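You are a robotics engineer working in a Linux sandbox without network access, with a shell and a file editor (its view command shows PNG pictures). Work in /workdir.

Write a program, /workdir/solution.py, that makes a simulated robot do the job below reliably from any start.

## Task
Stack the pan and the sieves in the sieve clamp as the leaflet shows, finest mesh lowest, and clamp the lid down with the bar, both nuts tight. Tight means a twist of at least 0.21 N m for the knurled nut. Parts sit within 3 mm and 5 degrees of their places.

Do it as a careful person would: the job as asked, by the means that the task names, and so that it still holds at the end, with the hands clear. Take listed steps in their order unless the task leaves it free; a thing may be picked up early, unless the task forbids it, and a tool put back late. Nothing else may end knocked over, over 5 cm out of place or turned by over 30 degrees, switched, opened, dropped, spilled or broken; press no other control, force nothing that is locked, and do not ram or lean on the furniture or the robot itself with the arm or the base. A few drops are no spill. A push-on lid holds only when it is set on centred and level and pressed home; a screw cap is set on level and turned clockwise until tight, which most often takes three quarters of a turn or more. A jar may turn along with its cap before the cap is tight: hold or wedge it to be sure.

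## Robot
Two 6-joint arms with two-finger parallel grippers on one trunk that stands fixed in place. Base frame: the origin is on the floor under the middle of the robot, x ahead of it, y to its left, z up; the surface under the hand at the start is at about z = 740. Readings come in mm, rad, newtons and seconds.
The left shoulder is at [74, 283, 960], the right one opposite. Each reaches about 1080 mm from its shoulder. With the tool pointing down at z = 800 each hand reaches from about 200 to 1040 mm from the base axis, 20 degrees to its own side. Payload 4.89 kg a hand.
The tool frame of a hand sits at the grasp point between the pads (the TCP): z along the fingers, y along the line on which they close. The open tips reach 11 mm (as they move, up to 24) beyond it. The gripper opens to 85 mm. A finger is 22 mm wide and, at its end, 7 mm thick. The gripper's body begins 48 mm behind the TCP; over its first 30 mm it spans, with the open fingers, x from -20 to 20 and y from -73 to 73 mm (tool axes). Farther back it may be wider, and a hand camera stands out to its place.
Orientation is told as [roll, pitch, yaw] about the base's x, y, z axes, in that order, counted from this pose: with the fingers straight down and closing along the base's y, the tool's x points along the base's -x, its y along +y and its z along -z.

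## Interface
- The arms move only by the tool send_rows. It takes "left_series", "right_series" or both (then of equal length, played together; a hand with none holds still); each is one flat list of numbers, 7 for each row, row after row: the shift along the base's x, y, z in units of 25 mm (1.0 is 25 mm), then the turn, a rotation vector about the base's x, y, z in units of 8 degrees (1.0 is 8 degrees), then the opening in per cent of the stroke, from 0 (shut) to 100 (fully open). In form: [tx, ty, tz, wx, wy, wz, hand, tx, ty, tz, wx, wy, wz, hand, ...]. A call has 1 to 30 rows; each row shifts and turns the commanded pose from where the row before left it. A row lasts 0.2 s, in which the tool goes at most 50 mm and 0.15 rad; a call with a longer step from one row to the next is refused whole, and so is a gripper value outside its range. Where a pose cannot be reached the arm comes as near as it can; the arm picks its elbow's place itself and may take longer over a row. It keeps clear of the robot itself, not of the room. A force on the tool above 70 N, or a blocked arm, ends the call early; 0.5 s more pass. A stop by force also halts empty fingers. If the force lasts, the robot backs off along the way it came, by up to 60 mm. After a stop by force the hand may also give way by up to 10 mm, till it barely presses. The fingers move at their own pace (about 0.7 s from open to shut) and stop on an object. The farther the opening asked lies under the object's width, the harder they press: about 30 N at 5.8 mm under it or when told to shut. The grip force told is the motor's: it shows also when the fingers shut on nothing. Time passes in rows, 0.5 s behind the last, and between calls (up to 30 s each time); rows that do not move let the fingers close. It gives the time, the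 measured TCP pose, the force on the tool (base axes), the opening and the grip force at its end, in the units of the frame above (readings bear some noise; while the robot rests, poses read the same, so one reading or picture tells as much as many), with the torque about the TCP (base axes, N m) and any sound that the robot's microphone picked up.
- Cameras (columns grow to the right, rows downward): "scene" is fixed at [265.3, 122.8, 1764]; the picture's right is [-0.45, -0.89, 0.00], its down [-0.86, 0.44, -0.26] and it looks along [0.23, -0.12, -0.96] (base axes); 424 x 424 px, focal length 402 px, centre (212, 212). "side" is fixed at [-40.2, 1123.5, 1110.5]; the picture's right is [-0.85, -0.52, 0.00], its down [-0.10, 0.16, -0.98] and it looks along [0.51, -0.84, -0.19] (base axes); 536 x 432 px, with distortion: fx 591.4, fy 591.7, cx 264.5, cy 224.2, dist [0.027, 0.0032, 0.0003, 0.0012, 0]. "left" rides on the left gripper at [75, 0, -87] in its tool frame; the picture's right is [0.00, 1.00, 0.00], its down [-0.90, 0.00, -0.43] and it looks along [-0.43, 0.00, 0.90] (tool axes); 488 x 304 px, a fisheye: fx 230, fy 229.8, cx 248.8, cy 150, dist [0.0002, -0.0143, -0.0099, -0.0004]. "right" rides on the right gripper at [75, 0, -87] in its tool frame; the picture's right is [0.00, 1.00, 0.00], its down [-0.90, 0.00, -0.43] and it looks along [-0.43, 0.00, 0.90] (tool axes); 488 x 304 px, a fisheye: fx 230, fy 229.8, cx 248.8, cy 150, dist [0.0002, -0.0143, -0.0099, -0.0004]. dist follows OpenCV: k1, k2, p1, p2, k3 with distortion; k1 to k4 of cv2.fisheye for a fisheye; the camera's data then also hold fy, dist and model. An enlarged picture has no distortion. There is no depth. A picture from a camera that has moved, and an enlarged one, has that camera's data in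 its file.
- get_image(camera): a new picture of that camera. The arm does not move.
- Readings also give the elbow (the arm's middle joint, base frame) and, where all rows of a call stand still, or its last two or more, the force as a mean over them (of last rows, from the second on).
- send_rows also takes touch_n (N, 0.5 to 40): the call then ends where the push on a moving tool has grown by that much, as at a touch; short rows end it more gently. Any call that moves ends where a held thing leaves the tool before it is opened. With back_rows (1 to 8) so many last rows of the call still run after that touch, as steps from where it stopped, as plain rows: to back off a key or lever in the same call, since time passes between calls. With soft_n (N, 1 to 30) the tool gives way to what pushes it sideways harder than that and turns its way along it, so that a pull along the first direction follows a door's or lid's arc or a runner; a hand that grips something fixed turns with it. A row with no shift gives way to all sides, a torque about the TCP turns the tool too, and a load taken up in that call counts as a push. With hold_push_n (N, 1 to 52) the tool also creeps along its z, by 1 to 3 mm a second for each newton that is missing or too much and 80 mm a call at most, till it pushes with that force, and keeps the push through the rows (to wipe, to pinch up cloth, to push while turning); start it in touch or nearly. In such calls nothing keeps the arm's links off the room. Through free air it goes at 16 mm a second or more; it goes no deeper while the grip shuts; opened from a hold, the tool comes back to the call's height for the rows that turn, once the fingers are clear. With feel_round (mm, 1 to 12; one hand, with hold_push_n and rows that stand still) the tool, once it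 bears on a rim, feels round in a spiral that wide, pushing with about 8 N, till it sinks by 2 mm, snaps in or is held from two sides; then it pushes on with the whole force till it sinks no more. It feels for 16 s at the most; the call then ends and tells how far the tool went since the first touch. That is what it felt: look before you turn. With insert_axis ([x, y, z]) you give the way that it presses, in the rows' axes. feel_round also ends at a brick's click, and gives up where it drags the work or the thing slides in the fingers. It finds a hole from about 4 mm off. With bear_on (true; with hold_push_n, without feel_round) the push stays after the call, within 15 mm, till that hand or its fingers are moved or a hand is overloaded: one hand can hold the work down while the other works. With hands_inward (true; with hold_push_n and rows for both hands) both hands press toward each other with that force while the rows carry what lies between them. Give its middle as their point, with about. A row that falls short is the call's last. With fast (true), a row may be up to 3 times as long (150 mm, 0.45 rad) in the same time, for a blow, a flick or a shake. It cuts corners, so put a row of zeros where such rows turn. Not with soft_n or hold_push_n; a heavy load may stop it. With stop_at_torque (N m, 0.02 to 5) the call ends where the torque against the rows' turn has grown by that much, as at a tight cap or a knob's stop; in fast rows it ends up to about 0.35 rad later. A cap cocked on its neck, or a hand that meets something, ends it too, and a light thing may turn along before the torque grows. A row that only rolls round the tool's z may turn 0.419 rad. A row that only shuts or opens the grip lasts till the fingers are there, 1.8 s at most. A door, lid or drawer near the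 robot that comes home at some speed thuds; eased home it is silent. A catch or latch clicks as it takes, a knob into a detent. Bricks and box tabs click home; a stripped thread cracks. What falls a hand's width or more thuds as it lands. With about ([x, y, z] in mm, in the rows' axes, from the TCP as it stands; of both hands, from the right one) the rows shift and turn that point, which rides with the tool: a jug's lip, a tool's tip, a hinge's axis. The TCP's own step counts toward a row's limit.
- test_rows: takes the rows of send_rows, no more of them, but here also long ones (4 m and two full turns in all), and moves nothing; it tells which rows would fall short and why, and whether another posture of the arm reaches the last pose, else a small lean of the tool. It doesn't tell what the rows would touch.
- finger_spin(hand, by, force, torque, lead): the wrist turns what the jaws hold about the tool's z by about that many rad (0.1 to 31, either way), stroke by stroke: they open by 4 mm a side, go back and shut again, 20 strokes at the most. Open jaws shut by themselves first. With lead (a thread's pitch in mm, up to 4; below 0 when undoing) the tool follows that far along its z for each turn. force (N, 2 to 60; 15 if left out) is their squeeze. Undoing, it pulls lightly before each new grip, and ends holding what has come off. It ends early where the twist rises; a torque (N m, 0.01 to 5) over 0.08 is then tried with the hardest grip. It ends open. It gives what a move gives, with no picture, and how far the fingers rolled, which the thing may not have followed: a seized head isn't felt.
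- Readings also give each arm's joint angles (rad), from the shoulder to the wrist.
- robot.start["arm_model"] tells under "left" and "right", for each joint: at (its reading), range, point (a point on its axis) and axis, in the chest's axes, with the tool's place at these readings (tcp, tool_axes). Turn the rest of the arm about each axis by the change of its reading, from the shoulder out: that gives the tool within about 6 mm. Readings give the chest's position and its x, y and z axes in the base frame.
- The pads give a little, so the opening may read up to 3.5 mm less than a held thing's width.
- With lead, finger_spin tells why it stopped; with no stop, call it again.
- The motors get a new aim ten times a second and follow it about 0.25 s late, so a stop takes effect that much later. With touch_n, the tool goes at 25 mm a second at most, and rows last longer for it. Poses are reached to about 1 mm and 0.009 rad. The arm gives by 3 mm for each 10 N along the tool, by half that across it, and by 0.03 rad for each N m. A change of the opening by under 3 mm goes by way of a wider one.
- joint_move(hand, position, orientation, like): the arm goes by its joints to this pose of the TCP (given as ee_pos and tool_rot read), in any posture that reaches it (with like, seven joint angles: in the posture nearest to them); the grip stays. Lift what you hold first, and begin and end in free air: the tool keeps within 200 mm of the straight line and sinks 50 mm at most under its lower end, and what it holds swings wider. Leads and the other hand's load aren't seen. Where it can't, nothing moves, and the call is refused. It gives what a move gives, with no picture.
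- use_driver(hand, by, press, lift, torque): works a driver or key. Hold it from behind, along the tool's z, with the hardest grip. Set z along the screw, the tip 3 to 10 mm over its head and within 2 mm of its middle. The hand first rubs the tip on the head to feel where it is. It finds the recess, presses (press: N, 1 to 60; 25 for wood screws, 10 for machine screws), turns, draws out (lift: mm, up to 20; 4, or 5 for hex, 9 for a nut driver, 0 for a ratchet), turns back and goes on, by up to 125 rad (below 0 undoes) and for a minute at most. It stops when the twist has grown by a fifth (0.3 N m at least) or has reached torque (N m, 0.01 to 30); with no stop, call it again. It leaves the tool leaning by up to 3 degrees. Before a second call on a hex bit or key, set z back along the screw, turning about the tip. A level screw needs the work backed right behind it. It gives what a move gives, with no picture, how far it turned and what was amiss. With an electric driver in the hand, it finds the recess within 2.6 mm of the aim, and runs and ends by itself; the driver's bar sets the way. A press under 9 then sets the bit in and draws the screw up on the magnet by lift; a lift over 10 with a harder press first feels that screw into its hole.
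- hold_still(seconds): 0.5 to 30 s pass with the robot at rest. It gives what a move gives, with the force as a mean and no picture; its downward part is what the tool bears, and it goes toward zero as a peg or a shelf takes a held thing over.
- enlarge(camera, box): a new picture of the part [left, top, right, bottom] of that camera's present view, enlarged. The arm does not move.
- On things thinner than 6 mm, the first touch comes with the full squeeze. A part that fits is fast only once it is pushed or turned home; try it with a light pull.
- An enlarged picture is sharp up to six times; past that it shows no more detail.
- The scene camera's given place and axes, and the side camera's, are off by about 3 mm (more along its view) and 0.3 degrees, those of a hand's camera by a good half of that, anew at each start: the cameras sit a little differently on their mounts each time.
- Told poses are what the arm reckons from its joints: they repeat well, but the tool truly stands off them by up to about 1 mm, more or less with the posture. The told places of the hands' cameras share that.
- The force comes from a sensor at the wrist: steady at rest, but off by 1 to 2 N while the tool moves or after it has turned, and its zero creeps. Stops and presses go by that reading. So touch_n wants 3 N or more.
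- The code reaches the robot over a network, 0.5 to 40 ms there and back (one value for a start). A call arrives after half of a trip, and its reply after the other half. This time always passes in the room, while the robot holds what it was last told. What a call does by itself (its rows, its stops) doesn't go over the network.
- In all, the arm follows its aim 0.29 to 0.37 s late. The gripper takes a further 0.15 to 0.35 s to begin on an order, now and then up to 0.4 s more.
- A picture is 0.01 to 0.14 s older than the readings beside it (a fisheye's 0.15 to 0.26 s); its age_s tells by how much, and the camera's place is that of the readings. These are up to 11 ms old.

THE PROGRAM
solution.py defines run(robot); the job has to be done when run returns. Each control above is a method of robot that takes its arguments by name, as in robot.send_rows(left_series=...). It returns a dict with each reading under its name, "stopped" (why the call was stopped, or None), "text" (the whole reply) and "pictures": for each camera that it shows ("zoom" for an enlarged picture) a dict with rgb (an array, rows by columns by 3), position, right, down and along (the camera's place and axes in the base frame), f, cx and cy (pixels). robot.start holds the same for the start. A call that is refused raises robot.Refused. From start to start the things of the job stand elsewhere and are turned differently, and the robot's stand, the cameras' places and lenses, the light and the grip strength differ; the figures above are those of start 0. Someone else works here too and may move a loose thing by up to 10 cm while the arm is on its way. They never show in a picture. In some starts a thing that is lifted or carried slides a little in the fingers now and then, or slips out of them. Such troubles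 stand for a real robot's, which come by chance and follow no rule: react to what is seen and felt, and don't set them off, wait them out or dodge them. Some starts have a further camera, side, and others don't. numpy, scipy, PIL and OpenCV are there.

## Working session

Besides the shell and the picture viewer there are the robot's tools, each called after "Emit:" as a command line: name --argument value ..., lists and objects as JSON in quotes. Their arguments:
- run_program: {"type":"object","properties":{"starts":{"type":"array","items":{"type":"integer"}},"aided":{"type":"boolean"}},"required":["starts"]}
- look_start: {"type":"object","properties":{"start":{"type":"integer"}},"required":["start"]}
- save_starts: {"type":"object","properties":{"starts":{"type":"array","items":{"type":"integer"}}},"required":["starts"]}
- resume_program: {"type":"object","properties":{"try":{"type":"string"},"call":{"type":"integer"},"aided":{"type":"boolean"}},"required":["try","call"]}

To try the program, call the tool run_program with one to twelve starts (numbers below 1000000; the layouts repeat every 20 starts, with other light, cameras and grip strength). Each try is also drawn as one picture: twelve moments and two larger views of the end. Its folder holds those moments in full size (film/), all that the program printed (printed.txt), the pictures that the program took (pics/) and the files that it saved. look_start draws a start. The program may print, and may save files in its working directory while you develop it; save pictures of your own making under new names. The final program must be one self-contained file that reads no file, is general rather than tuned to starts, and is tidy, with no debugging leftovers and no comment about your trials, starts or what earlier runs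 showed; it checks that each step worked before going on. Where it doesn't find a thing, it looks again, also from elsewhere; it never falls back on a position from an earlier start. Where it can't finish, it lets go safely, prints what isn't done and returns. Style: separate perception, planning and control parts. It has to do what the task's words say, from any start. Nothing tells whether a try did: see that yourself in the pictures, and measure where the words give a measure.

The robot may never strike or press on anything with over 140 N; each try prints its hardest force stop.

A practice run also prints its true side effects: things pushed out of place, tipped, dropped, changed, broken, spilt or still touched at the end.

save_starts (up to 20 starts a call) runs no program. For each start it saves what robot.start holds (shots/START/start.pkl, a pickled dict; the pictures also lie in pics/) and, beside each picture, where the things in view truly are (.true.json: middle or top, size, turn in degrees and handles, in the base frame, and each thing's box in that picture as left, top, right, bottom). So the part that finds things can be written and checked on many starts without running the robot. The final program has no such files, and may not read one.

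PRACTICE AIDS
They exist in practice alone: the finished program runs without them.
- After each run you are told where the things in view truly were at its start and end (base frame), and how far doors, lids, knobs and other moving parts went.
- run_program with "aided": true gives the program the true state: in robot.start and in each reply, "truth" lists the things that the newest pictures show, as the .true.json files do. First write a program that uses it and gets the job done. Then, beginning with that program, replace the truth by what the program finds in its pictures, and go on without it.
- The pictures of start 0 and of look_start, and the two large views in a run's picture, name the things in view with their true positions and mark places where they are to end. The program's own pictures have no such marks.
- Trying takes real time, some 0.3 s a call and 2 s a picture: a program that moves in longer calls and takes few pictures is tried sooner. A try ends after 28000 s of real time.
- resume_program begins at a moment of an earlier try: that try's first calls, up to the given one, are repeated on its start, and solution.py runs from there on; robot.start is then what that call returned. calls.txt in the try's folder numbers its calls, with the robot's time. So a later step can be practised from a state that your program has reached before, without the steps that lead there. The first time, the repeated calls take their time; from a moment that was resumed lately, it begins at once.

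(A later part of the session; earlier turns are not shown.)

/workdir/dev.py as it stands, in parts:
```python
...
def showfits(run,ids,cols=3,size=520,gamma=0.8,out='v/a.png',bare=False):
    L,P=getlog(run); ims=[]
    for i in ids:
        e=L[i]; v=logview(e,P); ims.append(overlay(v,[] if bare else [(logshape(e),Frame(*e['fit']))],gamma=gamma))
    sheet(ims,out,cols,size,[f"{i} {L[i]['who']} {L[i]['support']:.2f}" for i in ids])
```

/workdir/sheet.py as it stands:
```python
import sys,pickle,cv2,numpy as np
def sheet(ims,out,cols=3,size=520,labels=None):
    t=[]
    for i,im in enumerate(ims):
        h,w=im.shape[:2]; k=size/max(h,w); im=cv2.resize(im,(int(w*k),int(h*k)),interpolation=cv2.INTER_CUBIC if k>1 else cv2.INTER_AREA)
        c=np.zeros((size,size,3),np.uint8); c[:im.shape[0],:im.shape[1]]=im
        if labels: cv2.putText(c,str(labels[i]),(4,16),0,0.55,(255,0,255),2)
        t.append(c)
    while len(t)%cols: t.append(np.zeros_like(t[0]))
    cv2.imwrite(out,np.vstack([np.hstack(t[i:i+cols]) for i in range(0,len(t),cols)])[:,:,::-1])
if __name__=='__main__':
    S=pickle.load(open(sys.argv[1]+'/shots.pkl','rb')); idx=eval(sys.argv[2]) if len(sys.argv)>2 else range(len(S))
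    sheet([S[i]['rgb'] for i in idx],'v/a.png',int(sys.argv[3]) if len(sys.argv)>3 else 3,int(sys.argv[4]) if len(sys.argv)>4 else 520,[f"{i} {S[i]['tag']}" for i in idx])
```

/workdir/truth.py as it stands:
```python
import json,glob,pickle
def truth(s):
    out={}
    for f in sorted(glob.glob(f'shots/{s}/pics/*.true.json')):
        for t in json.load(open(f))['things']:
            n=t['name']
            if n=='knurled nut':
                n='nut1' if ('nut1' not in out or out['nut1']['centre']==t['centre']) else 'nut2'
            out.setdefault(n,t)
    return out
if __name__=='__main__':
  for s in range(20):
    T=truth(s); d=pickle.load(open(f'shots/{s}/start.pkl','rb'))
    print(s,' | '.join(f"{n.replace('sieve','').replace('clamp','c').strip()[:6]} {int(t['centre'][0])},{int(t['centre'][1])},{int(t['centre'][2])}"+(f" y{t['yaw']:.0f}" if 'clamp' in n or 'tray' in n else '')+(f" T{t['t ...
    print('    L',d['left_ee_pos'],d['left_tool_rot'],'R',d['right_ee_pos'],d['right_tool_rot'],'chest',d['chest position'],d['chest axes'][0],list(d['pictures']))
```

```bash
cd /workdir && sed -n 33,48p runs/018_start134/printed.txt | cut -c1-220; python3 -c "
exec(open('dev.py').read())
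showfits('018_start146',[77,78,80,81,83,91],size=450)"
```

```text
    go 2 l [579.7 -98.  790.9] yaw -16 tilt 0.1 F[0.2, -0.1, -0.6] w 75.5 t 63.2   err [ 0.1  0.1 -0.1]
    feel l [579.6 -98.2 780.6] yaw -16 tilt 0.1 F[0.1, 0.6, 3.3] w 75.5 t 64.7  
    press {} l [579.6 -98.2 780.6] yaw -16 tilt 0.1 F[-0.6, 2.2, 7.3] w 75.5 t 66.4   
    open 85 l [579.5 -98.2 780.6] yaw -16 tilt 0.0 F[0.4, 0.0, 0.3] w 85.1 t 68.6  
    go 1 l [579.8 -98.4 822.1] yaw -16 tilt 0.1 F[0.5, 0.0, -1.5] w 85.1 t 70.9   err [ 0.3 -0.2 -3.5]
  fit#10 refit<check_seated SIEVE p[579.9 -98.4 784.7] d[-0.3 -0.4 -1.3] tilt 0.2 yaw 36.9 sup 0.97/195 0.2s
pan: the pan is not where it was looked for
back_off real 157
    go 1 l [579.4 -98.5 847.4] yaw -16 tilt 0.1 F[0.6, 0.4, -1.5] w 85.1 t 73.3   err [-0.4 -0.1  0.3]
install pan real 159
survey real 159
    go 3 l [250.  499.  899.1] yaw -90 tilt 0.2 F[1.0, -1.7, -0.5] w 85.1 t 79.9   err [ 0.  -1.  -0.9]
  fit#11 find_leaflet<survey LEAFLET p[881.6  34.9 742.6] d[ 8.6 86.9  0.6] tilt 60.0 yaw 1.6 sup 0.98/338 1.2s
  known {'clamp': [580.0, -98.0], 'pan': [563.0, -414.0], 'purple ': [585.0, 55.0], 'blue si': [571.0, 304.0], 'green s': [740.0, 5.0], 'yellow ': [680.0, 162.0], 'orange ': [787.0, 298.0], 'red sie': [568.0, 192.0], 'li
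pick pan real 197
    go 3 r [ 496.1 -395.8  870.1] yaw -14 tilt 0.4 F[-1.9, 0.2, -0.1] w 85.1 t 97.8   err [0.5 0.6 0.1]
```

View /workdir/v/a.png

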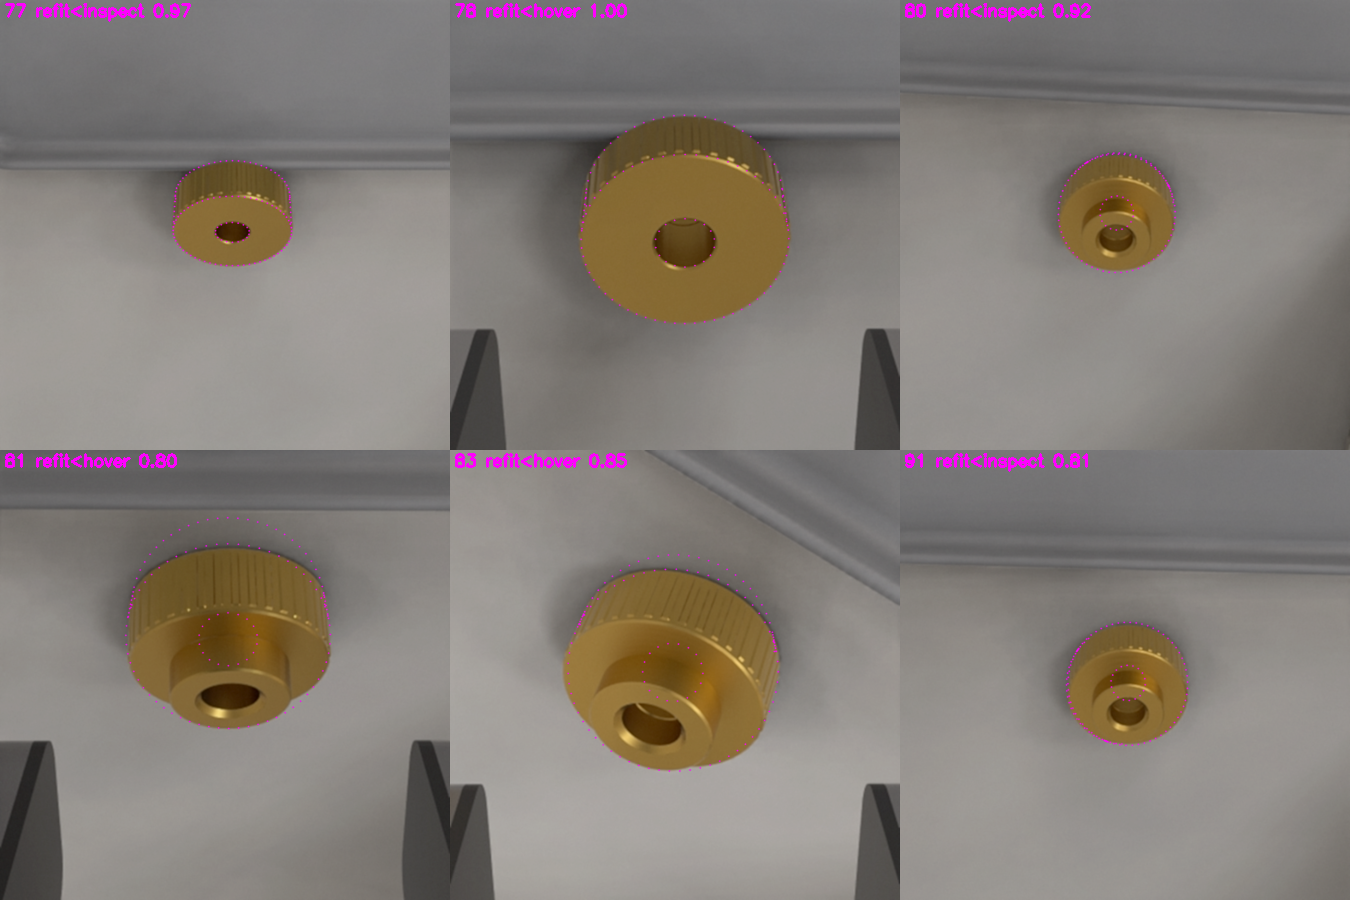

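```bash
cd /workdir && n=$(grep -n "install first nut" runs/018_start140/printed.txt | head -1 | cut -d: -f1); sed -n "$n,+92p" runs/018_start140/printed.txt | grep -v "TRUE\|open 85\|open 40" | cut -c1-150
```

```text
install first nut real 623
pick first nut real 623
    go 3 l [249.5 499.1 900. ] yaw -90 tilt 0.2 F[0.3, -0.5, -0.6] w 39.4 t 412.1   err [-0.5 -0.9  0. ]
    go 3 r [ 553.2 -299.2  858.6] yaw -1 tilt 0.3 F[-0.4, 1.9, -1.3] w 85.3 t 417.0   err [-0.1  0.8 -0.4]
  fit#77 refit<inspect NUT p[ 624.1 -302.1  760.9] d[ 0.8 -0.1  1.9] tilt 0.5 yaw -0.0 sup 0.95/127 0.3s
    go 3 r [ 623.9 -302.2  815.8] yaw -50 tilt 0.4 F[0.1, 2.9, -1.7] w 40.1 t 423.5   err [-0.2 -0.1 -0.3]
  fit#78 refit<hover NUT p[ 624.5 -302.6  760.2] d[ 0.4 -0.5 -0.7] tilt 0.7 yaw -0.0 sup 1.00/125 0.3s
    go 1 r [ 624.5 -303.   806. ] yaw -50 tilt 0.2 F[-0.3, 3.9, -1.4] w 40.1 t 425.4   err [-0.  -0.4  0.6]
    feel r [ 624.3 -302.9  770.2] yaw -50 tilt 0.2 F[0.7, -0.4, 0.3] w 40.1 t 428.1  
    open 0 r [ 624.3 -302.8  770.3] yaw -50 tilt 0.2 F[0.8, -0.2, 0.3] w 29.9 t 429.3  
    go 1 r [ 624.7 -302.8  814.9] yaw -50 tilt 0.2 F[0.3, -0.5, -1.3] w 29.9 t 431.5   err [ 0.4  0.  -0.4]
  fit#79 measure_hold<g NUT p[  0.5  -0.1 -10.6] d[ 0.5 -0.1 -0.4] tilt 0.8 yaw 50.0 sup 0.99/90 0.2s
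  hold [  0.5  -0.1 -10.6] tilt 0.0 yaw 50.0
insert right real 645
first nut: the first nut left the fingers
back_off real 648
    go 1 r [585.7 -55.3 982.4] yaw -5 tilt 0.6 F[0.5, -2.5, 0.0] w 0.0 t 436.6   err [ 0.7 -1.7 -1.1]
install first nut real 650
survey real 650
    go 3 r [ 250.  -285.3  900.7] yaw 90 tilt 0.2 F[-0.3, -4.4, 1.4] w 0.0 t 441.5   err [0.  0.7 0.7]
  fit#80 find_leaflet<survey LEAFLET p[874.9  94.2 742.3] d[ 5.9 42.2  0.3] tilt 60.0 yaw 2.3 sup 0.95/312 0.6s
  known {'clamp': [544.0, 63.0], 'first n': [620.0, -235.0], 'second ': [657.0, 311.0], 'first t': [662.0, -205.0]} missing []
pick first nut real 666
    go 3 l [ 566.4 -189.9  859.2] yaw -41 tilt 0.2 F[-2.1, -1.3, -1.5] w 39.4 t 457.8   err [-0.8  0.1  0.2]
  fit#81 refit<inspect NUT p[ 622.8 -241.9  759.5] d[ 2.3 -6.5  0.5] tilt 0.7 yaw 0.0 sup 0.99/127 0.2s
    go 3 l [ 622.7 -240.9  814.7] yaw -40 tilt 0.2 F[-2.3, -0.7, -1.6] w 40.1 t 465.8   err [-0.1  1.  -0. ]
  fit#82 refit<hover NUT p[ 622.4 -241.7  759.8] d[-0.4  0.2  0.3] tilt 1.7 yaw 0.0 sup 0.98/125 0.3s
    go 1 l [ 622.9 -242.6  805.6] yaw -40 tilt 0.2 F[-1.2, -0.7, -1.8] w 40.1 t 467.7   err [ 0.5 -0.9  0.6]
    feel l [ 622.  -241.3  769.5] yaw -40 tilt 0.2 F[-0.3, 0.1, -0.6] w 40.1 t 470.3  
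    open 0 l [ 622.  -241.3  769.6] yaw -40 tilt 0.2 F[-0.8, 0.3, -0.2] w 29.9 t 471.8  
    go 1 l [ 621.8 -241.4  813.7] yaw -40 tilt 0.2 F[-0.3, 0.0, -0.8] w 29.9 t 474.0   err [-0.2 -0.1 -0.9]
  fit#83 measure_hold<g NUT p[ 0.8  0.  -9.9] d[0.8 0.  0.3] tilt 0.9 yaw 40.0 sup 1.00/87 0.2s
  hold [ 0.8  0.  -9.9] tilt 0.0 yaw 40.0
insert left real 698
    go 3 l [ 556.7  124.1 1008.3] yaw -8 tilt 0.1 F[-1.7, -1.2, -1.0] w 29.9 t 479.2   err [-0.2  0.4  0.4]
  fit#84 refit<check_clamp CLAMP+ p[545.   63.7 758. ] d[1.  0.6 0. ] tilt 0.0 yaw 77.4 sup 0.78/219 1.0s
  fit#85 check_clamp<insert ROD_TIP p[558.1 124.  946. ] d[-0.5 -0.2  0. ] tilt 0.0 yaw 77.4 sup 0.92/85 0.3s
    go 1 l [ 557.2  123.6 1006.7] yaw -7 tilt 0.0 F[-1.7, -1.0, -2.4] w 29.9 t 481.3   err [-0.1 -0.5  0.5]
  fit#86 measure_hold<g NUT p[ 0.7 -0.  -9.3] d[-0.1 -0.1  0.5] tilt 1.1 yaw 40.0 sup 1.00/87 0.2s
  hold [ 0.7 -0.  -9.3] tilt 0.0 yaw 40.0
  fit#87 sight_seat<g ROD_TIP p[557.9 124.  946. ] d[-0.2  0.   0. ] tilt 0.0 yaw 77.4 sup 1.00/85 0.2s
  offset [-0.2  0.   0. ]
    go 2 l [557.  124.6 975.5] yaw -8 tilt 0.0 F[-2.2, -1.0, -1.9] w 29.9 t 484.0   err [-0.2  0.4 -0.1]
    feel l [558.1 124.  965.7] yaw -8 tilt 0.1 F[1.0, 0.1, 0.5] w 29.6 t 485.4 stopped in row 4 (left hand): the force on the tool changed by as much 
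    press {} l [558.1 124.  965.7] yaw -8 tilt 0.1 F[-0.6, 0.8, 7.3] w 29.6 t 487.1   
    spin (35.18583772020568,) (35.184999999999995, False) l [558.1 124.  959.7] yaw -163 tilt 1.0 F[4.5, 2.2, 2.9] w 44.9 t 630.7  
    go 1 l [ 558.4  123.4 1004.1] yaw -163 tilt 1.0 F[4.5, 1.9, 3.7] w 44.9 t 632.9   err [-0.2 -0.  -0.6]
  fit#88 find_nut<g NUT p[557.  123.9 949.1] d[-1.1 -0.1 -4.5] tilt 0.0 yaw 77.4 sup 0.99/125 0.2s
  gap -0.9
install second nut real 1220
pick second nut real 1220
    go 3 l [ 517.7 -180.7  858.1] yaw -42 tilt 0.2 F[1.9, 1.2, 1.4] w 44.9 t 641.0   err [ 0.5 -0.4 -0.9]
  fit#89 refit<inspect NUT p[ 568.8 -227.2  759.5] d[-0.   0.3  0.5] tilt 0.7 yaw -0.0 sup 0.98/127 0.2s
    go 3 l [ 569.3 -227.8  815.5] yaw -80 tilt 0.4 F[2.8, 1.1, 2.7] w 40.5 t 648.9   err [ 0.5 -0.6  0.8]
  fit#90 refit<hover NUT p[ 568.3 -227.3  760.3] d[-0.4 -0.1  0.8] tilt 0.8 yaw -0.0 sup 1.00/125 0.3s
    go 1 l [ 568.  -227.1  805. ] yaw -80 tilt 0.3 F[2.5, 1.6, 2.5] w 40.1 t 650.8   err [-0.3  0.2 -0.5]
    feel l [ 568.3 -227.2  770.8] yaw -80 tilt 0.3 F[0.0, 0.3, -0.6] w 40.1 t 653.5  
    open 0 l [ 568.3 -227.2  770.9] yaw -80 tilt 0.3 F[0.2, 0.4, -0.6] w 29.2 t 654.7  
    go 1 l [ 568.2 -226.8  815.4] yaw -80 tilt 0.3 F[-0.1, -0.3, -1.2] w 29.2 t 656.9   err [-0.1  0.4 -0.5]
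  fit#91 measure_hold<g NUT p[  0.7   0.  -11.2] d[ 0.7  0.  -1. ] tilt 0.4 yaw 80.0 sup 1.00/85 0.2s
  hold [  0.7   0.  -11.2] tilt 0.0 yaw 80.0
insert left real 1250
    go 3 l [ 530.2    3.1 1009.2] yaw -48 tilt 0.3 F[-0.9, -0.8, -2.1] w 28.9 t 661.2   err [-0.3 -0.4 -0. ]
  fit#92 refit<check_clamp CLAMP+ p[546.   63.5 758. ] d[ 1.5 -0.   0. ] tilt 0.0 yaw 78.0 sup 0.77/233 0.3s
  fit#93 check_clamp<insert ROD_TIP p[526.8   7.9 946. ] d[-6.3  5.   0. ] tilt 0.0 yaw 78.0 sup 0.68/87 0.1s
    go 1 l [ 526.6    7.8 1007.5] yaw -47 tilt 0.1 F[-0.8, 0.2, -1.6] w 28.9 t 663.4   err [ 0.3 -0.6 -0. ]
  fit#94 measure_hold<g NUT p[  0.7  -0.1 -11. ] d[-0.1 -0.1  0.2] tilt 0.9 yaw 80.0 sup 1.00/84 0.3s
  hold [  0.7  -0.1 -11. ] tilt 0.0 yaw 80.0
  fit#95 sight_seat<g ROD_TIP p[527.4   7.5 946. ] d[ 0.6 -0.4  0. ] tilt 0.0 yaw 78.0 sup 0.81/85 0.2s
  offset [ 0.6 -0.4  0. ]
    go 2 l [527.3   8.9 977.3] yaw -47 tilt 0.1 F[-0.9, -0.5, -1.5] w 28.9 t 666.0   err [ 0.2  0.8 -0. ]
    feel l [527.3   8.7 972.3] yaw -47 tilt 0.2 F[-0.2, 0.6, 0.7] w 28.9 t 667.3 stopped in row 4 (left hand): the force on the tool changed by as muc
    press {} l [527.3   8.7 972.3] yaw -47 tilt 0.2 F[-1.4, 1.8, 6.7] w 28.9 t 669.0   
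    press {'feel_round': 2.5} l [525.4   8.6 972.1] yaw -48 tilt 0.4 F[-1.8, -2.4, 8.1] w 28.9 t 685.8   
    go 1 l [525.5  10.1 980.3] yaw -47 tilt 0.1 F[0.3, 0.5, -1.1] w 28.9 t 687.6   err [ 0.1  1.5 -3.8]
    go 1 l [ 525.8    8.5 1007.1] yaw -47 tilt 0.2 F[0.8, -0.1, -0.7] w 28.9 t 689.2   err [-0.6  0.  -0.2]
  fit#96 measure_hold<g NUT p[  0.6  -0.1 -10.9] d[-0.1 -0.   0.1] tilt 1.0 yaw 80.0 sup 1.00/84 0.5s
  hold [  0.6  -0.1 -10.9] tilt 0.0 yaw 80.0
  fit#97 sight_seat<g ROD_TIP p[527.5   7.8 946. ] d[ 0.7 -0.1  0. ] tilt 0.0 yaw 78.0 sup 0.84/85 0.2s
  offset [ 0.7 -0.1  0. ]
    go 2 l [527.6   8.1 977.3] yaw -47 tilt 0.2 F[-0.3, 0.6, -1.6] w 28.9 t 691.9   err [ 0.4 -0.2  0.1]
    feel l [527.5   8.  972. ] yaw -47 tilt 0.2 F[0.3, -0.4, 1.7] w 28.9 t 693.1 stopped in row 4 (left hand): the force on the tool changed by as muc
    press {} l [527.5   8.  971.9] yaw -47 tilt 0.3 F[-1.0, 0.6, 7.2] w 28.9 t 694.8   
    press {'feel_round': 2.5} l [525.7   7.6 971.9] yaw -48 tilt 0.5 F[1.5, -3.4, 7.6] w 28.9 t 711.6   
    go 1 l [524.9   9.  980.4] yaw -47 tilt 0.3 F[0.5, -0.9, -0.4] w 28.9 t 713.4   err [-0.8  1.4 -3.5]
    go 1 l [ 526.3    9.  1006.8] yaw -47 tilt 0.5 F[0.5, -0.1, -0.2] w 28.9 t 715.0   err [-0.2  0.6 -0.4]
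```

```bash
cd /workdir && python3 -c "
exec(open('dev.py').read())
showfits('018_start140',[92,93,95,97,109,113],size=450)"; grep -h "ROD_TIP" runs/018_start140/printed.txt | tail -10 | cut -c1-130
```

```text
  fit#93 check_clamp<insert ROD_TIP p[526.8   7.9 946. ] d[-6.3  5.   0. ] tilt 0.0 yaw 78.0 sup 0.68/87 0.1s
  fit#95 sight_seat<g ROD_TIP p[527.4   7.5 946. ] d[ 0.6 -0.4  0. ] tilt 0.0 yaw 78.0 sup 0.81/85 0.2s
  fit#97 sight_seat<g ROD_TIP p[527.5   7.8 946. ] d[ 0.7 -0.1  0. ] tilt 0.0 yaw 78.0 sup 0.84/85 0.2s
  fit#99 sight_seat<g ROD_TIP p[526.5   6.9 946. ] d[-0.3 -1.   0. ] tilt 0.0 yaw 78.0 sup 0.85/84 0.1s
  fit#101 check_clamp<insert ROD_TIP p[526.8   8.1 946. ] d[-6.4  5.3  0. ] tilt 0.0 yaw 78.2 sup 0.66/85 0.1s
  fit#103 sight_seat<g ROD_TIP p[527.4   7.7 946. ] d[ 0.6 -0.4  0. ] tilt 0.0 yaw 78.2 sup 0.86/85 0.1s
  fit#105 sight_seat<g ROD_TIP p[527.3   7.9 946. ] d[ 0.5 -0.2  0. ] tilt 0.0 yaw 78.2 sup 0.84/85 0.2s
  fit#107 sight_seat<g ROD_TIP p[527.6   7.9 946. ] d[ 0.8 -0.3  0. ] tilt 0.0 yaw 78.2 sup 0.92/85 0.2s
  fit#109 check_clamp<insert ROD_TIP p[526.7   8.2 946. ] d[-6.3  5.5  0. ] tilt 0.0 yaw 78.2 sup 0.62/85 0.1s
  fit#111 sight_seat<g ROD_TIP p[527.9   7.3 946. ] d[-5.1  4.6  0. ] tilt 0.0 yaw 78.2 sup 0.89/87 0.1s
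```

View /workdir/v/a.png

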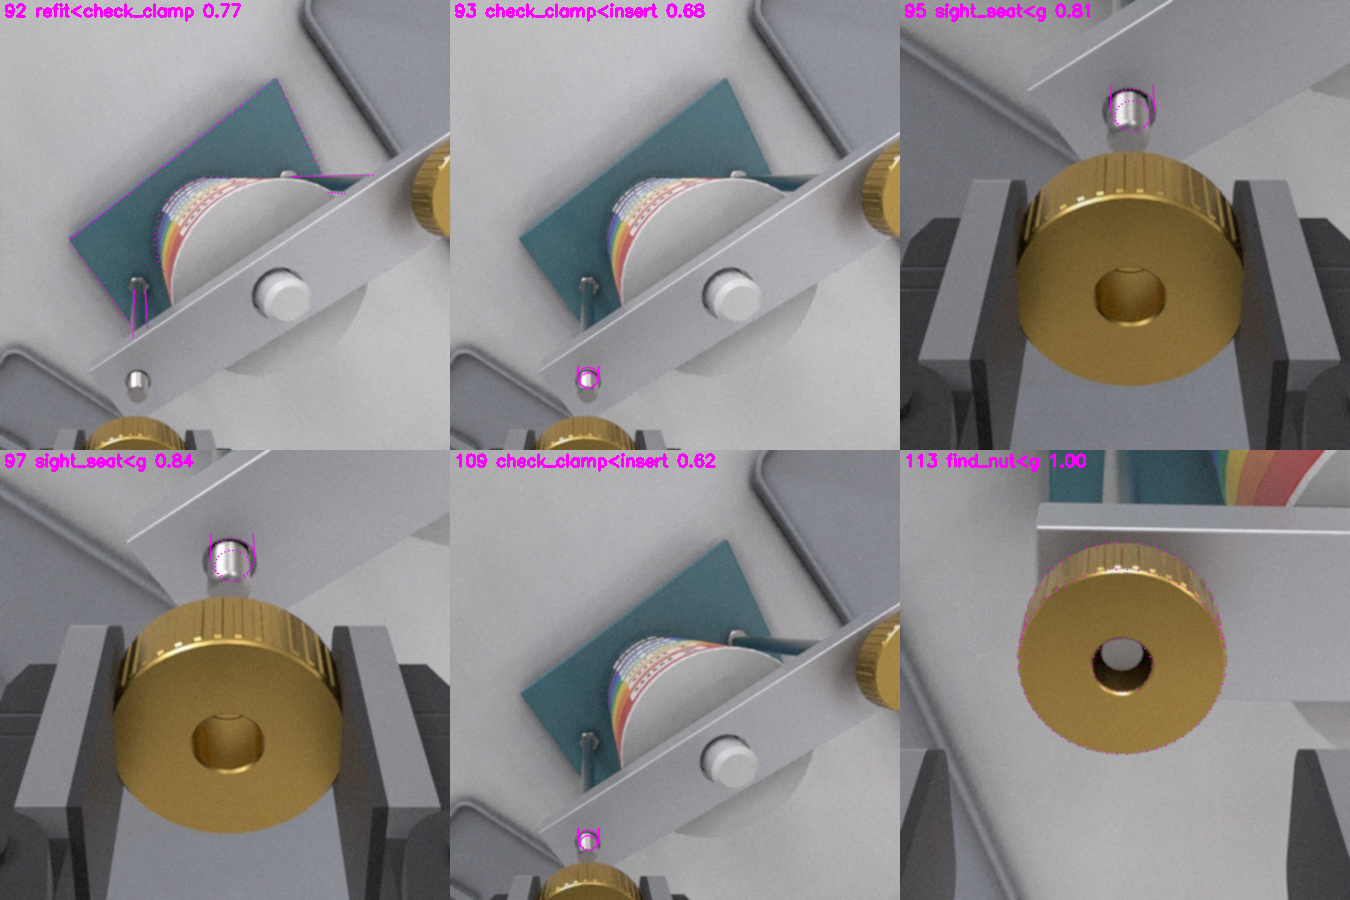

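```bash
cd /workdir && cat build.sh && wc -l src/*.py && cat src/10_geometry.py src/20_shapes.py
```

```text
#!/bin/bash
# build.sh [dev]
cd /workdir; cat src/*.py > solution.py; [ "$1" = dev ] && cat ex/hooks.py >> solution.py; python3 -m py_compile solution.py && wc -l solution.py
  208 src/10_geometry.py
  130 src/20_shapes.py
  185 src/30_fit.py
  124 src/40_survey.py
  361 src/50_planning.py
  140 src/60_hand.py
  410 src/70_job.py
 1558 total
import copy
import itertools
from dataclasses import dataclass, field, replace

import cv2
import numpy as np
from scipy.optimize import linear_sum_assignment
from scipy.spatial.transform import Rotation

# ======================================================================================
# Geometry (mm and rad throughout)
# ======================================================================================

UP = np.array([0.0, 0.0, 1.0])
DEG = np.pi / 180


def turn(vector):
    """Rotation matrix (or matrices) of a rotation vector."""
    return Rotation.from_rotvec(vector).as_matrix()


def unit(vector):
    return vector / np.maximum(np.linalg.norm(vector, axis=-1, keepdims=True), 1e-9)


def wrap(angle, period=2 * np.pi):
    return (angle + period / 2) % period - period / 2


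def heading(angle):
    return np.array([np.cos(angle), np.sin(angle), 0.0])


def lean_to(axis):
    """The level rotation vector that takes the vertical to this axis."""
    pivot = np.cross(UP, axis)
    if np.linalg.norm(pivot) < 1e-9:
        return np.array([0.0 if axis[2] > 0 else np.pi, 0.0, 0.0])
    return unit(pivot) * np.arccos(np.clip(axis[2], -1, 1))


@dataclass
class Frame:
    """A rigid pose: the origin p and the axes, which are the columns of R."""
    p: np.ndarray
    R: np.ndarray = field(default_factory=lambda: np.eye(3))

    @staticmethod
    def upright(x, y, z, yaw=0.0):
        return Frame(np.array([x, y, z], float), turn(UP * yaw))

    def __matmul__(self, other):
        return Frame(self.p + self.R @ other.p, self.R @ other.R)

    def inverse(self):
        return Frame(-self.R.T @ self.p, self.R.T)

    def to_world(self, points):
        return self.p + np.asarray(points, float) @ self.R.T

    def to_local(self, points):
        return (np.asarray(points, float) - self.p) @ self.R

    def shifted(self, offset):
        return Frame(self.p + offset, self.R)

    def nudged(self, step):
        """Shifted by step[:3] and turned about its origin by step[3:], in world axes."""
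        return Frame(self.p + step[:3], turn(step[3:]) @ self.R)

    def spun(self, angle):
        """Turned about its own z axis."""
        return Frame(self.p, self.R @ turn(UP * angle))

    def raised(self, height):
        """Shifted along its own z axis."""
        return self.shifted(self.axis * height)

    def levelled(self, limit=np.pi):
        """Set upright, if it leans by less than the limit."""
        return Frame.upright(*self.p, self.yaw) if self.tilt <= limit else self

    def unrolled(self, limit):
        """Rolled about its own x axis until its y axis is level, if that takes less than the limit."""
        roll = np.arctan2(self.R[2, 1], self.R[2, 2])
        return Frame(self.p, self.R @ turn([-roll, 0, 0])) if abs(roll) <= limit else self

    def step_to(self, other):
        """The step by which this frame is nudged onto another."""
        return np.concatenate([other.p - self.p, Rotation.from_matrix(other.R @ self.R.T).as_rotvec()])

    @property
    def axis(self):
        return self.R[:, 2]

    @property
    def tilt(self):
        return np.arccos(np.clip(self.R[2, 2], -1, 1))

    @property
    def yaw(self):
        level = turn(-lean_to(self.axis)) @ self.R
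        return np.arctan2(level[1, 0], level[0, 0])


@dataclass
class Solid:
    """An upright cylinder (size: radius) or box (size: half lengths), with bores (x, y, radius)."""
    size: object
    z0: float
    z1: float
    x: float = 0.0
    y: float = 0.0
    bores: tuple = ()

    def distance(self, points):
        """Signed distance from the solid, its bores filled."""
        d = points - [self.x, self.y, (self.z0 + self.z1) / 2]
        along = np.abs(d[..., 2]) - (self.z1 - self.z0) / 2
        if np.isscalar(self.size):
            q = np.stack([np.hypot(d[..., 0], d[..., 1]) - self.size, along], -1)
        else:
            q = np.concatenate([np.abs(d[..., :2]) - self.size, along[..., None]], -1)
        return np.linalg.norm(np.maximum(q, 0), axis=-1) + np.minimum(q.max(-1), 0)

    def hides(self, points, eye, grow):
        """Which points are hidden from the eye by this solid, grown by that much all round."""
        start = points - [self.x, self.y, 0]
        length = np.linalg.norm(eye - points, axis=1)
        way = (eye - points) / length[:, None]

        def slab(i, low, high):
            rate = np.where(np.abs(way[:, i]) < 1e-9, 1e-9, way[:, i])
            a, b = (low - start[:, i]) / rate, (high - start[:, i]) / rate
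            return np.minimum(a, b), np.maximum(a, b)

        def tube(x, y, radius):
            s = start[:, :2] - [x, y]
            a = np.maximum((way[:, :2] ** 2).sum(1), 1e-9)
            b = (s * way[:, :2]).sum(1)
            root = np.sqrt(np.maximum(b * b - a * ((s * s).sum(1) - radius ** 2), 0))
            return (-b - root) / a, (-b + root) / a

        spans = [(0 * length, length), slab(2, self.z0 - grow, self.z1 + grow)]
        if np.isscalar(self.size):
            spans.append(tube(0, 0, self.size + grow))
        else:
            spans += [slab(i, -half - grow, half + grow) for i, half in enumerate(self.size)]
        low, high = np.max([s[0] for s in spans], 0), np.min([s[1] for s in spans], 0)
        inside = np.maximum(high - low, 0)
        for x, y, radius in self.bores:
            a, b = tube(x, y, radius - grow)
            inside -= np.maximum(np.minimum(high, b) - np.maximum(low, a), 0)
        return inside > 0.05


@dataclass
class Shape:
    """A thing's solids, and the edges by which it is recognised."""
    solids: list
    circles: list = ()     # (x, y, z, radius), level
    lines: list = ()       # (from, to)
    walls: list = ()       # (x, y, z0, z1, radius): upright cylinders, seen by their outlines
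    spacing: float = 3.0

    def edges(self, eye):
        """Points on the edges that can be seen from the eye, and the edges' directions there."""
        lines = [np.array(line, float) for line in self.lines]
        for x, y, z0, z1, radius in self.walls:
            reach = np.hypot(eye[0] - x, eye[1] - y)
            if reach > radius + 1:
                for side in (-1, 1):
                    angle = np.arctan2(eye[1] - y, eye[0] - x) + side * np.arccos(radius / reach)
                    foot = [x, y, 0] + radius * heading(angle)
                    lines.append(np.array([foot + UP * z0, foot + UP * z1]))
        points, ways = [], []
        for a, b in lines:
            n = max(1, int(np.linalg.norm(b - a) / self.spacing))
            points.append(a + np.outer((np.arange(n) + 0.5) / n, b - a))
            ways.append(np.tile(unit(b - a), (n, 1)))
        for x, y, z, radius in self.circles:
            spokes = ring(1.0, 0.0, max(16, int(2 * np.pi * radius / self.spacing)))
            points.append([x, y, z] + radius * spokes)
            ways.append(np.cross(UP, spokes))
        points, ways = np.vstack(points), np.vstack(ways)
        seen = ~self.hides(points, eye, -0.3)
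        return points[seen], ways[seen]

    def hides(self, points, eye, grow):
        hidden = np.zeros(len(points), bool)
        for solid in self.solids:
            hidden |= solid.hides(points, eye, grow)
        return hidden


def outline(half_x, half_y, z):
    """The four sides of a level rectangle."""
    corners = [(half_x, half_y, z), (-half_x, half_y, z), (-half_x, -half_y, z), (half_x, -half_y, z)]
    return list(zip(corners, corners[1:] + corners[:1]))


def ring(radius, z, count):
    """Points evenly spread round a level circle."""
    angles = np.linspace(0, 2 * np.pi, count, endpoint=False)
    return np.stack([radius * np.cos(angles), radius * np.sin(angles), np.full(count, z)], 1)


# ======================================================================================
# The things of the job. A thing's frame lies in the middle of its top face.
# ======================================================================================

TABLE_Z = 740.0
TABLE_HALF = np.array([430.0, 625.0, 0.0])
TRAY_FLOOR, PLATE_HEIGHT = 4.0, 18.0
ROD_X, ROD_HEIGHT = 62.0, 188.0
THREAD_PITCH = 1.25

SIEVE = Shape(
    [Solid(38, -22, 0, bores=((0, 0, 35),)), Solid(34.5, -28, -22)],
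    circles=[(0, 0, 0, 38), (0, 0, 0, 35), (0, 0, -22, 38), (0, 0, -28, 34.5)],
    walls=[(0, 0, -22, 0, 38)])
LID = Shape(
    [Solid(38, -3, 0), Solid(34.5, -9, -3), Solid(8, 0, 25)],
    circles=[(0, 0, 0, 38), (0, 0, -3, 38), (0, 0, 25, 8)],
    walls=[(0, 0, 2, 25, 8)])
BAR_HOLES = ((-ROD_X, 0, 5.25), (0, 0, 10), (ROD_X, 0, 5.25))
BAR = Shape(
    [Solid((76, 15), -12, 0, bores=BAR_HOLES)],
    circles=[(x, y, 0, radius) for x, y, radius in BAR_HOLES],
    lines=outline(76, 15, 0) + outline(76, 15, -12))
NUT = Shape(
    [Solid(15, -11, 0, bores=((0, 0, 4.3),)), Solid(9, -17, -11)],
    circles=[(0, 0, 0, 15), (0, 0, -11, 15), (0, 0, 0, 4.3)],
    walls=[(0, 0, -11, 0, 15)], spacing=1.5)
RODS = [Solid(4, 0, ROD_HEIGHT, x=side * ROD_X) for side in (-1, 1)]
CLAMP = Shape(
    [Solid((85, 58), -14, 0), Solid(40, 0, 5.5, bores=((0, 0, 35),)), *RODS],
    circles=[(0, 0, 5.5, 40), (0, 0, 5.5, 35)],
    lines=outline(85, 58, 0) + outline(85, 58, -14),
    walls=[(side * ROD_X, 0, 10, 168, 4) for side in (-1, 1)], spacing=4)
ROD_TIP = Shape(
    [Solid(3.1, -3, 0), Solid(4, -40, -3)],
    circles=[(0, 0, 0, 3.1), (0, 0, -3, 4)],
    walls=[(0, 0, -13, -3, 4)], spacing=0.7)
TRAY = Shape(
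    [Solid((165, 122.5), -11, -7)]
    + [Solid((165, 2), -7, 0, y=side * 120.5) for side in (-1, 1)]
    + [Solid((2, 122.5), -7, 0, x=side * 163) for side in (-1, 1)]
    + [Solid((18, 5), -7, 2, x=-119, y=side * 36) for side in (-1, 1)],
    lines=outline(160.5, 118, 0), spacing=8)
TABLE = Shape([], lines=outline(*TABLE_HALF), spacing=4)

# The leaflet's frame lies in its sheet, in the middle of the lower edge, with x up the sheet.
LEAFLET_LEAN = turn([0, -60 * DEG, 0])
LEAFLET = Shape(
    [Solid((150, 210), -3, 0, x=150)],
    lines=[((x, -210, 0), (x, 210, 0)) for x in (0, 95, 182, 269, 300)]
    + [((0, y, 0), (300, y, 0)) for y in (-210, 210)]
    + [((95, y, 0), (269, y, 0)) for y in (-121, -40, 40, 121)], spacing=10)
LEAFLET_BULK = Solid((150, 210), -70, 0, x=150)


@dataclass(eq=False)
class Kind:
    """What is alike for things of one shape."""
    shape: Shape
    height: float           # of the frame over the thing's underside
    radius: float           # of a sphere that holds the thing
    patches: np.ndarray     # points on its surface at which its colour is read
    period: float = 0.0     # of its look as it is turned; 0 if it is round
    width: float = 0.0      # between the pads
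    opening: float = 0.0    # of the fingers round it
    grip_depths: tuple = ()  # of the fingertips under the frame, the best first
    tilt_noise: float = 0.0  # a measured tilt under this counts as none
    least_support: float = 0.55  # of a fit in the scene camera's pictures


SIEVE_KIND = Kind(SIEVE, 28, 46, ring(36.5, 0, 48), width=76, opening=85, grip_depths=(19, 13), tilt_noise=1.5 * DEG)
LID_KIND = Kind(LID, 9, 44, ring(34, 0, 24), width=16, opening=36, grip_depths=(-4,), tilt_noise=2.5 * DEG)
BAR_KIND = Kind(BAR, 12, 80, np.array([(x, y, 0) for x in (-45, -30, 30, 45) for y in (-7, 0, 7)]),
                period=np.pi, width=30, opening=40, grip_depths=(10, 7), tilt_noise=0.7 * DEG)
NUT_KIND = Kind(NUT, 17, 24, ring(10, 0, 16), width=30, opening=40, grip_depths=(13, 8), tilt_noise=4 * DEG)
CLAMP_KIND = Kind(CLAMP, PLATE_HEIGHT, 110, ring(1, 0, 24) * [78, 52, 0], period=np.pi, least_support=0.42)
TRAY_KIND = Kind(TRAY, 11, 210, np.array([(x, y, -7) for x in range(-140, 141, 40) for y in (-100, 0, 100)]),
                 period=np.pi)

SIEVES = ("pan", "purple sieve", "blue sieve", "green sieve", "yellow sieve", "orange sieve", "red sieve")
NUTS = ("first nut", "second nut")
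TRAYS = ("first tray", "second tray")
PARTS = (*SIEVES, "lid", "bar", *NUTS)
KINDS = {"clamp": CLAMP_KIND, **dict.fromkeys(SIEVES, SIEVE_KIND), "lid": LID_KIND, "bar": BAR_KIND,
         **dict.fromkeys(NUTS, NUT_KIND), **dict.fromkeys(TRAYS, TRAY_KIND)}

# Hue in degrees (None for grey) and log brightness, both against the table.
COLOURS = {"pan": (None, -0.9), "purple sieve": (-65, -0.55), "blue sieve": (-113, -0.55),
           "green sieve": (171, -0.55), "yellow sieve": (81, -0.3), "orange sieve": (57, -0.45),
           "red sieve": (31, -0.6), "lid": (None, 0.1), "bar": (None, -0.05), "clamp": (-140, -0.65),
           **dict.fromkeys(NUTS, (76, -0.5)), **dict.fromkeys(TRAYS, (None, -0.33))}

# Where the parts sit over the clamp's plate. A nut's seat is on the rod's tip, before it is turned.
NEST_DEPTH, NEST_PLAY = 6.0, 0.4
BAR_TOP = 175.0
NUT_TRAVEL = 7.3
SEATS = {**{name: Frame.upright(0, 0, 28 + 22 * level) for level, name in enumerate(SIEVES)},
         "lid": Frame.upright(0, 0, BAR_TOP - 12), "bar": Frame.upright(0, 0, BAR_TOP),
         **{name: Frame.upright(side * ROD_X, 0, BAR_TOP + 17 + NUT_TRAVEL) for name, side in zip(NUTS, (1, -1))}}
LABEL_SPAN = 52 * DEG   # a sieve has two labels, on its +y and its -y side

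# ======================================================================================
# The gripper. Its frame lies at the TCP, with z back along the fingers and the camera at -x.
# ======================================================================================

FULL_OPENING = 85.0
CAMERA_PLACE = np.array([-75.0, 0.0, 87.0])
OPEN_FINGERS = Shape([], spacing=1.0, lines=[
    [(x, side * y, z) for x, y, z in line] for side in (-1, 1) for line in (
        [(11, 42.6, 25.5), (11, 42.6, -4)], [(5, 42.6, -10.9), (-5, 42.6, -10.9)],
        [(-11, 44, 25.5), (-11, 44, -5)], [(-11, 49.1, 25.5), (-11, 49.1, -3)],
        [(-11, 44.5, 26.55), (-11, 48.6, 26.55)],
        [(-10.25, 14.6, 48.6), (-10.25, 7.86, 48.6)], [(-10.25, 7.86, 48.6), (-10.25, 0, 50.7)])])


def tip_reach(opening):
    """How far the fingertips reach beyond the TCP."""
    return np.interp(opening, [0, 16, 30, 45, 60, 76, 85], [24, 24, 23.2, 21.6, 18.8, 14.5, 11])


def gripper_shape(opening):
    """What of the gripper can hide things from its own camera."""
    tip, solids = -tip_reach(opening), [Solid((12, 16), 48, 60), Solid(37.5, 67, 200)]
    for side in (-1, 1):
        solids += [Solid((11, 3.5), tip, tip + 38, y=side * (opening / 2 + 3.5)),
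                   Solid((8, 5), tip + 6, tip + 50, y=side * (opening / 2 + 11)),
                   Solid((20, 25), tip + 44, 93, y=side * (opening / 4 + 30))]
    return Shape(solids)
```

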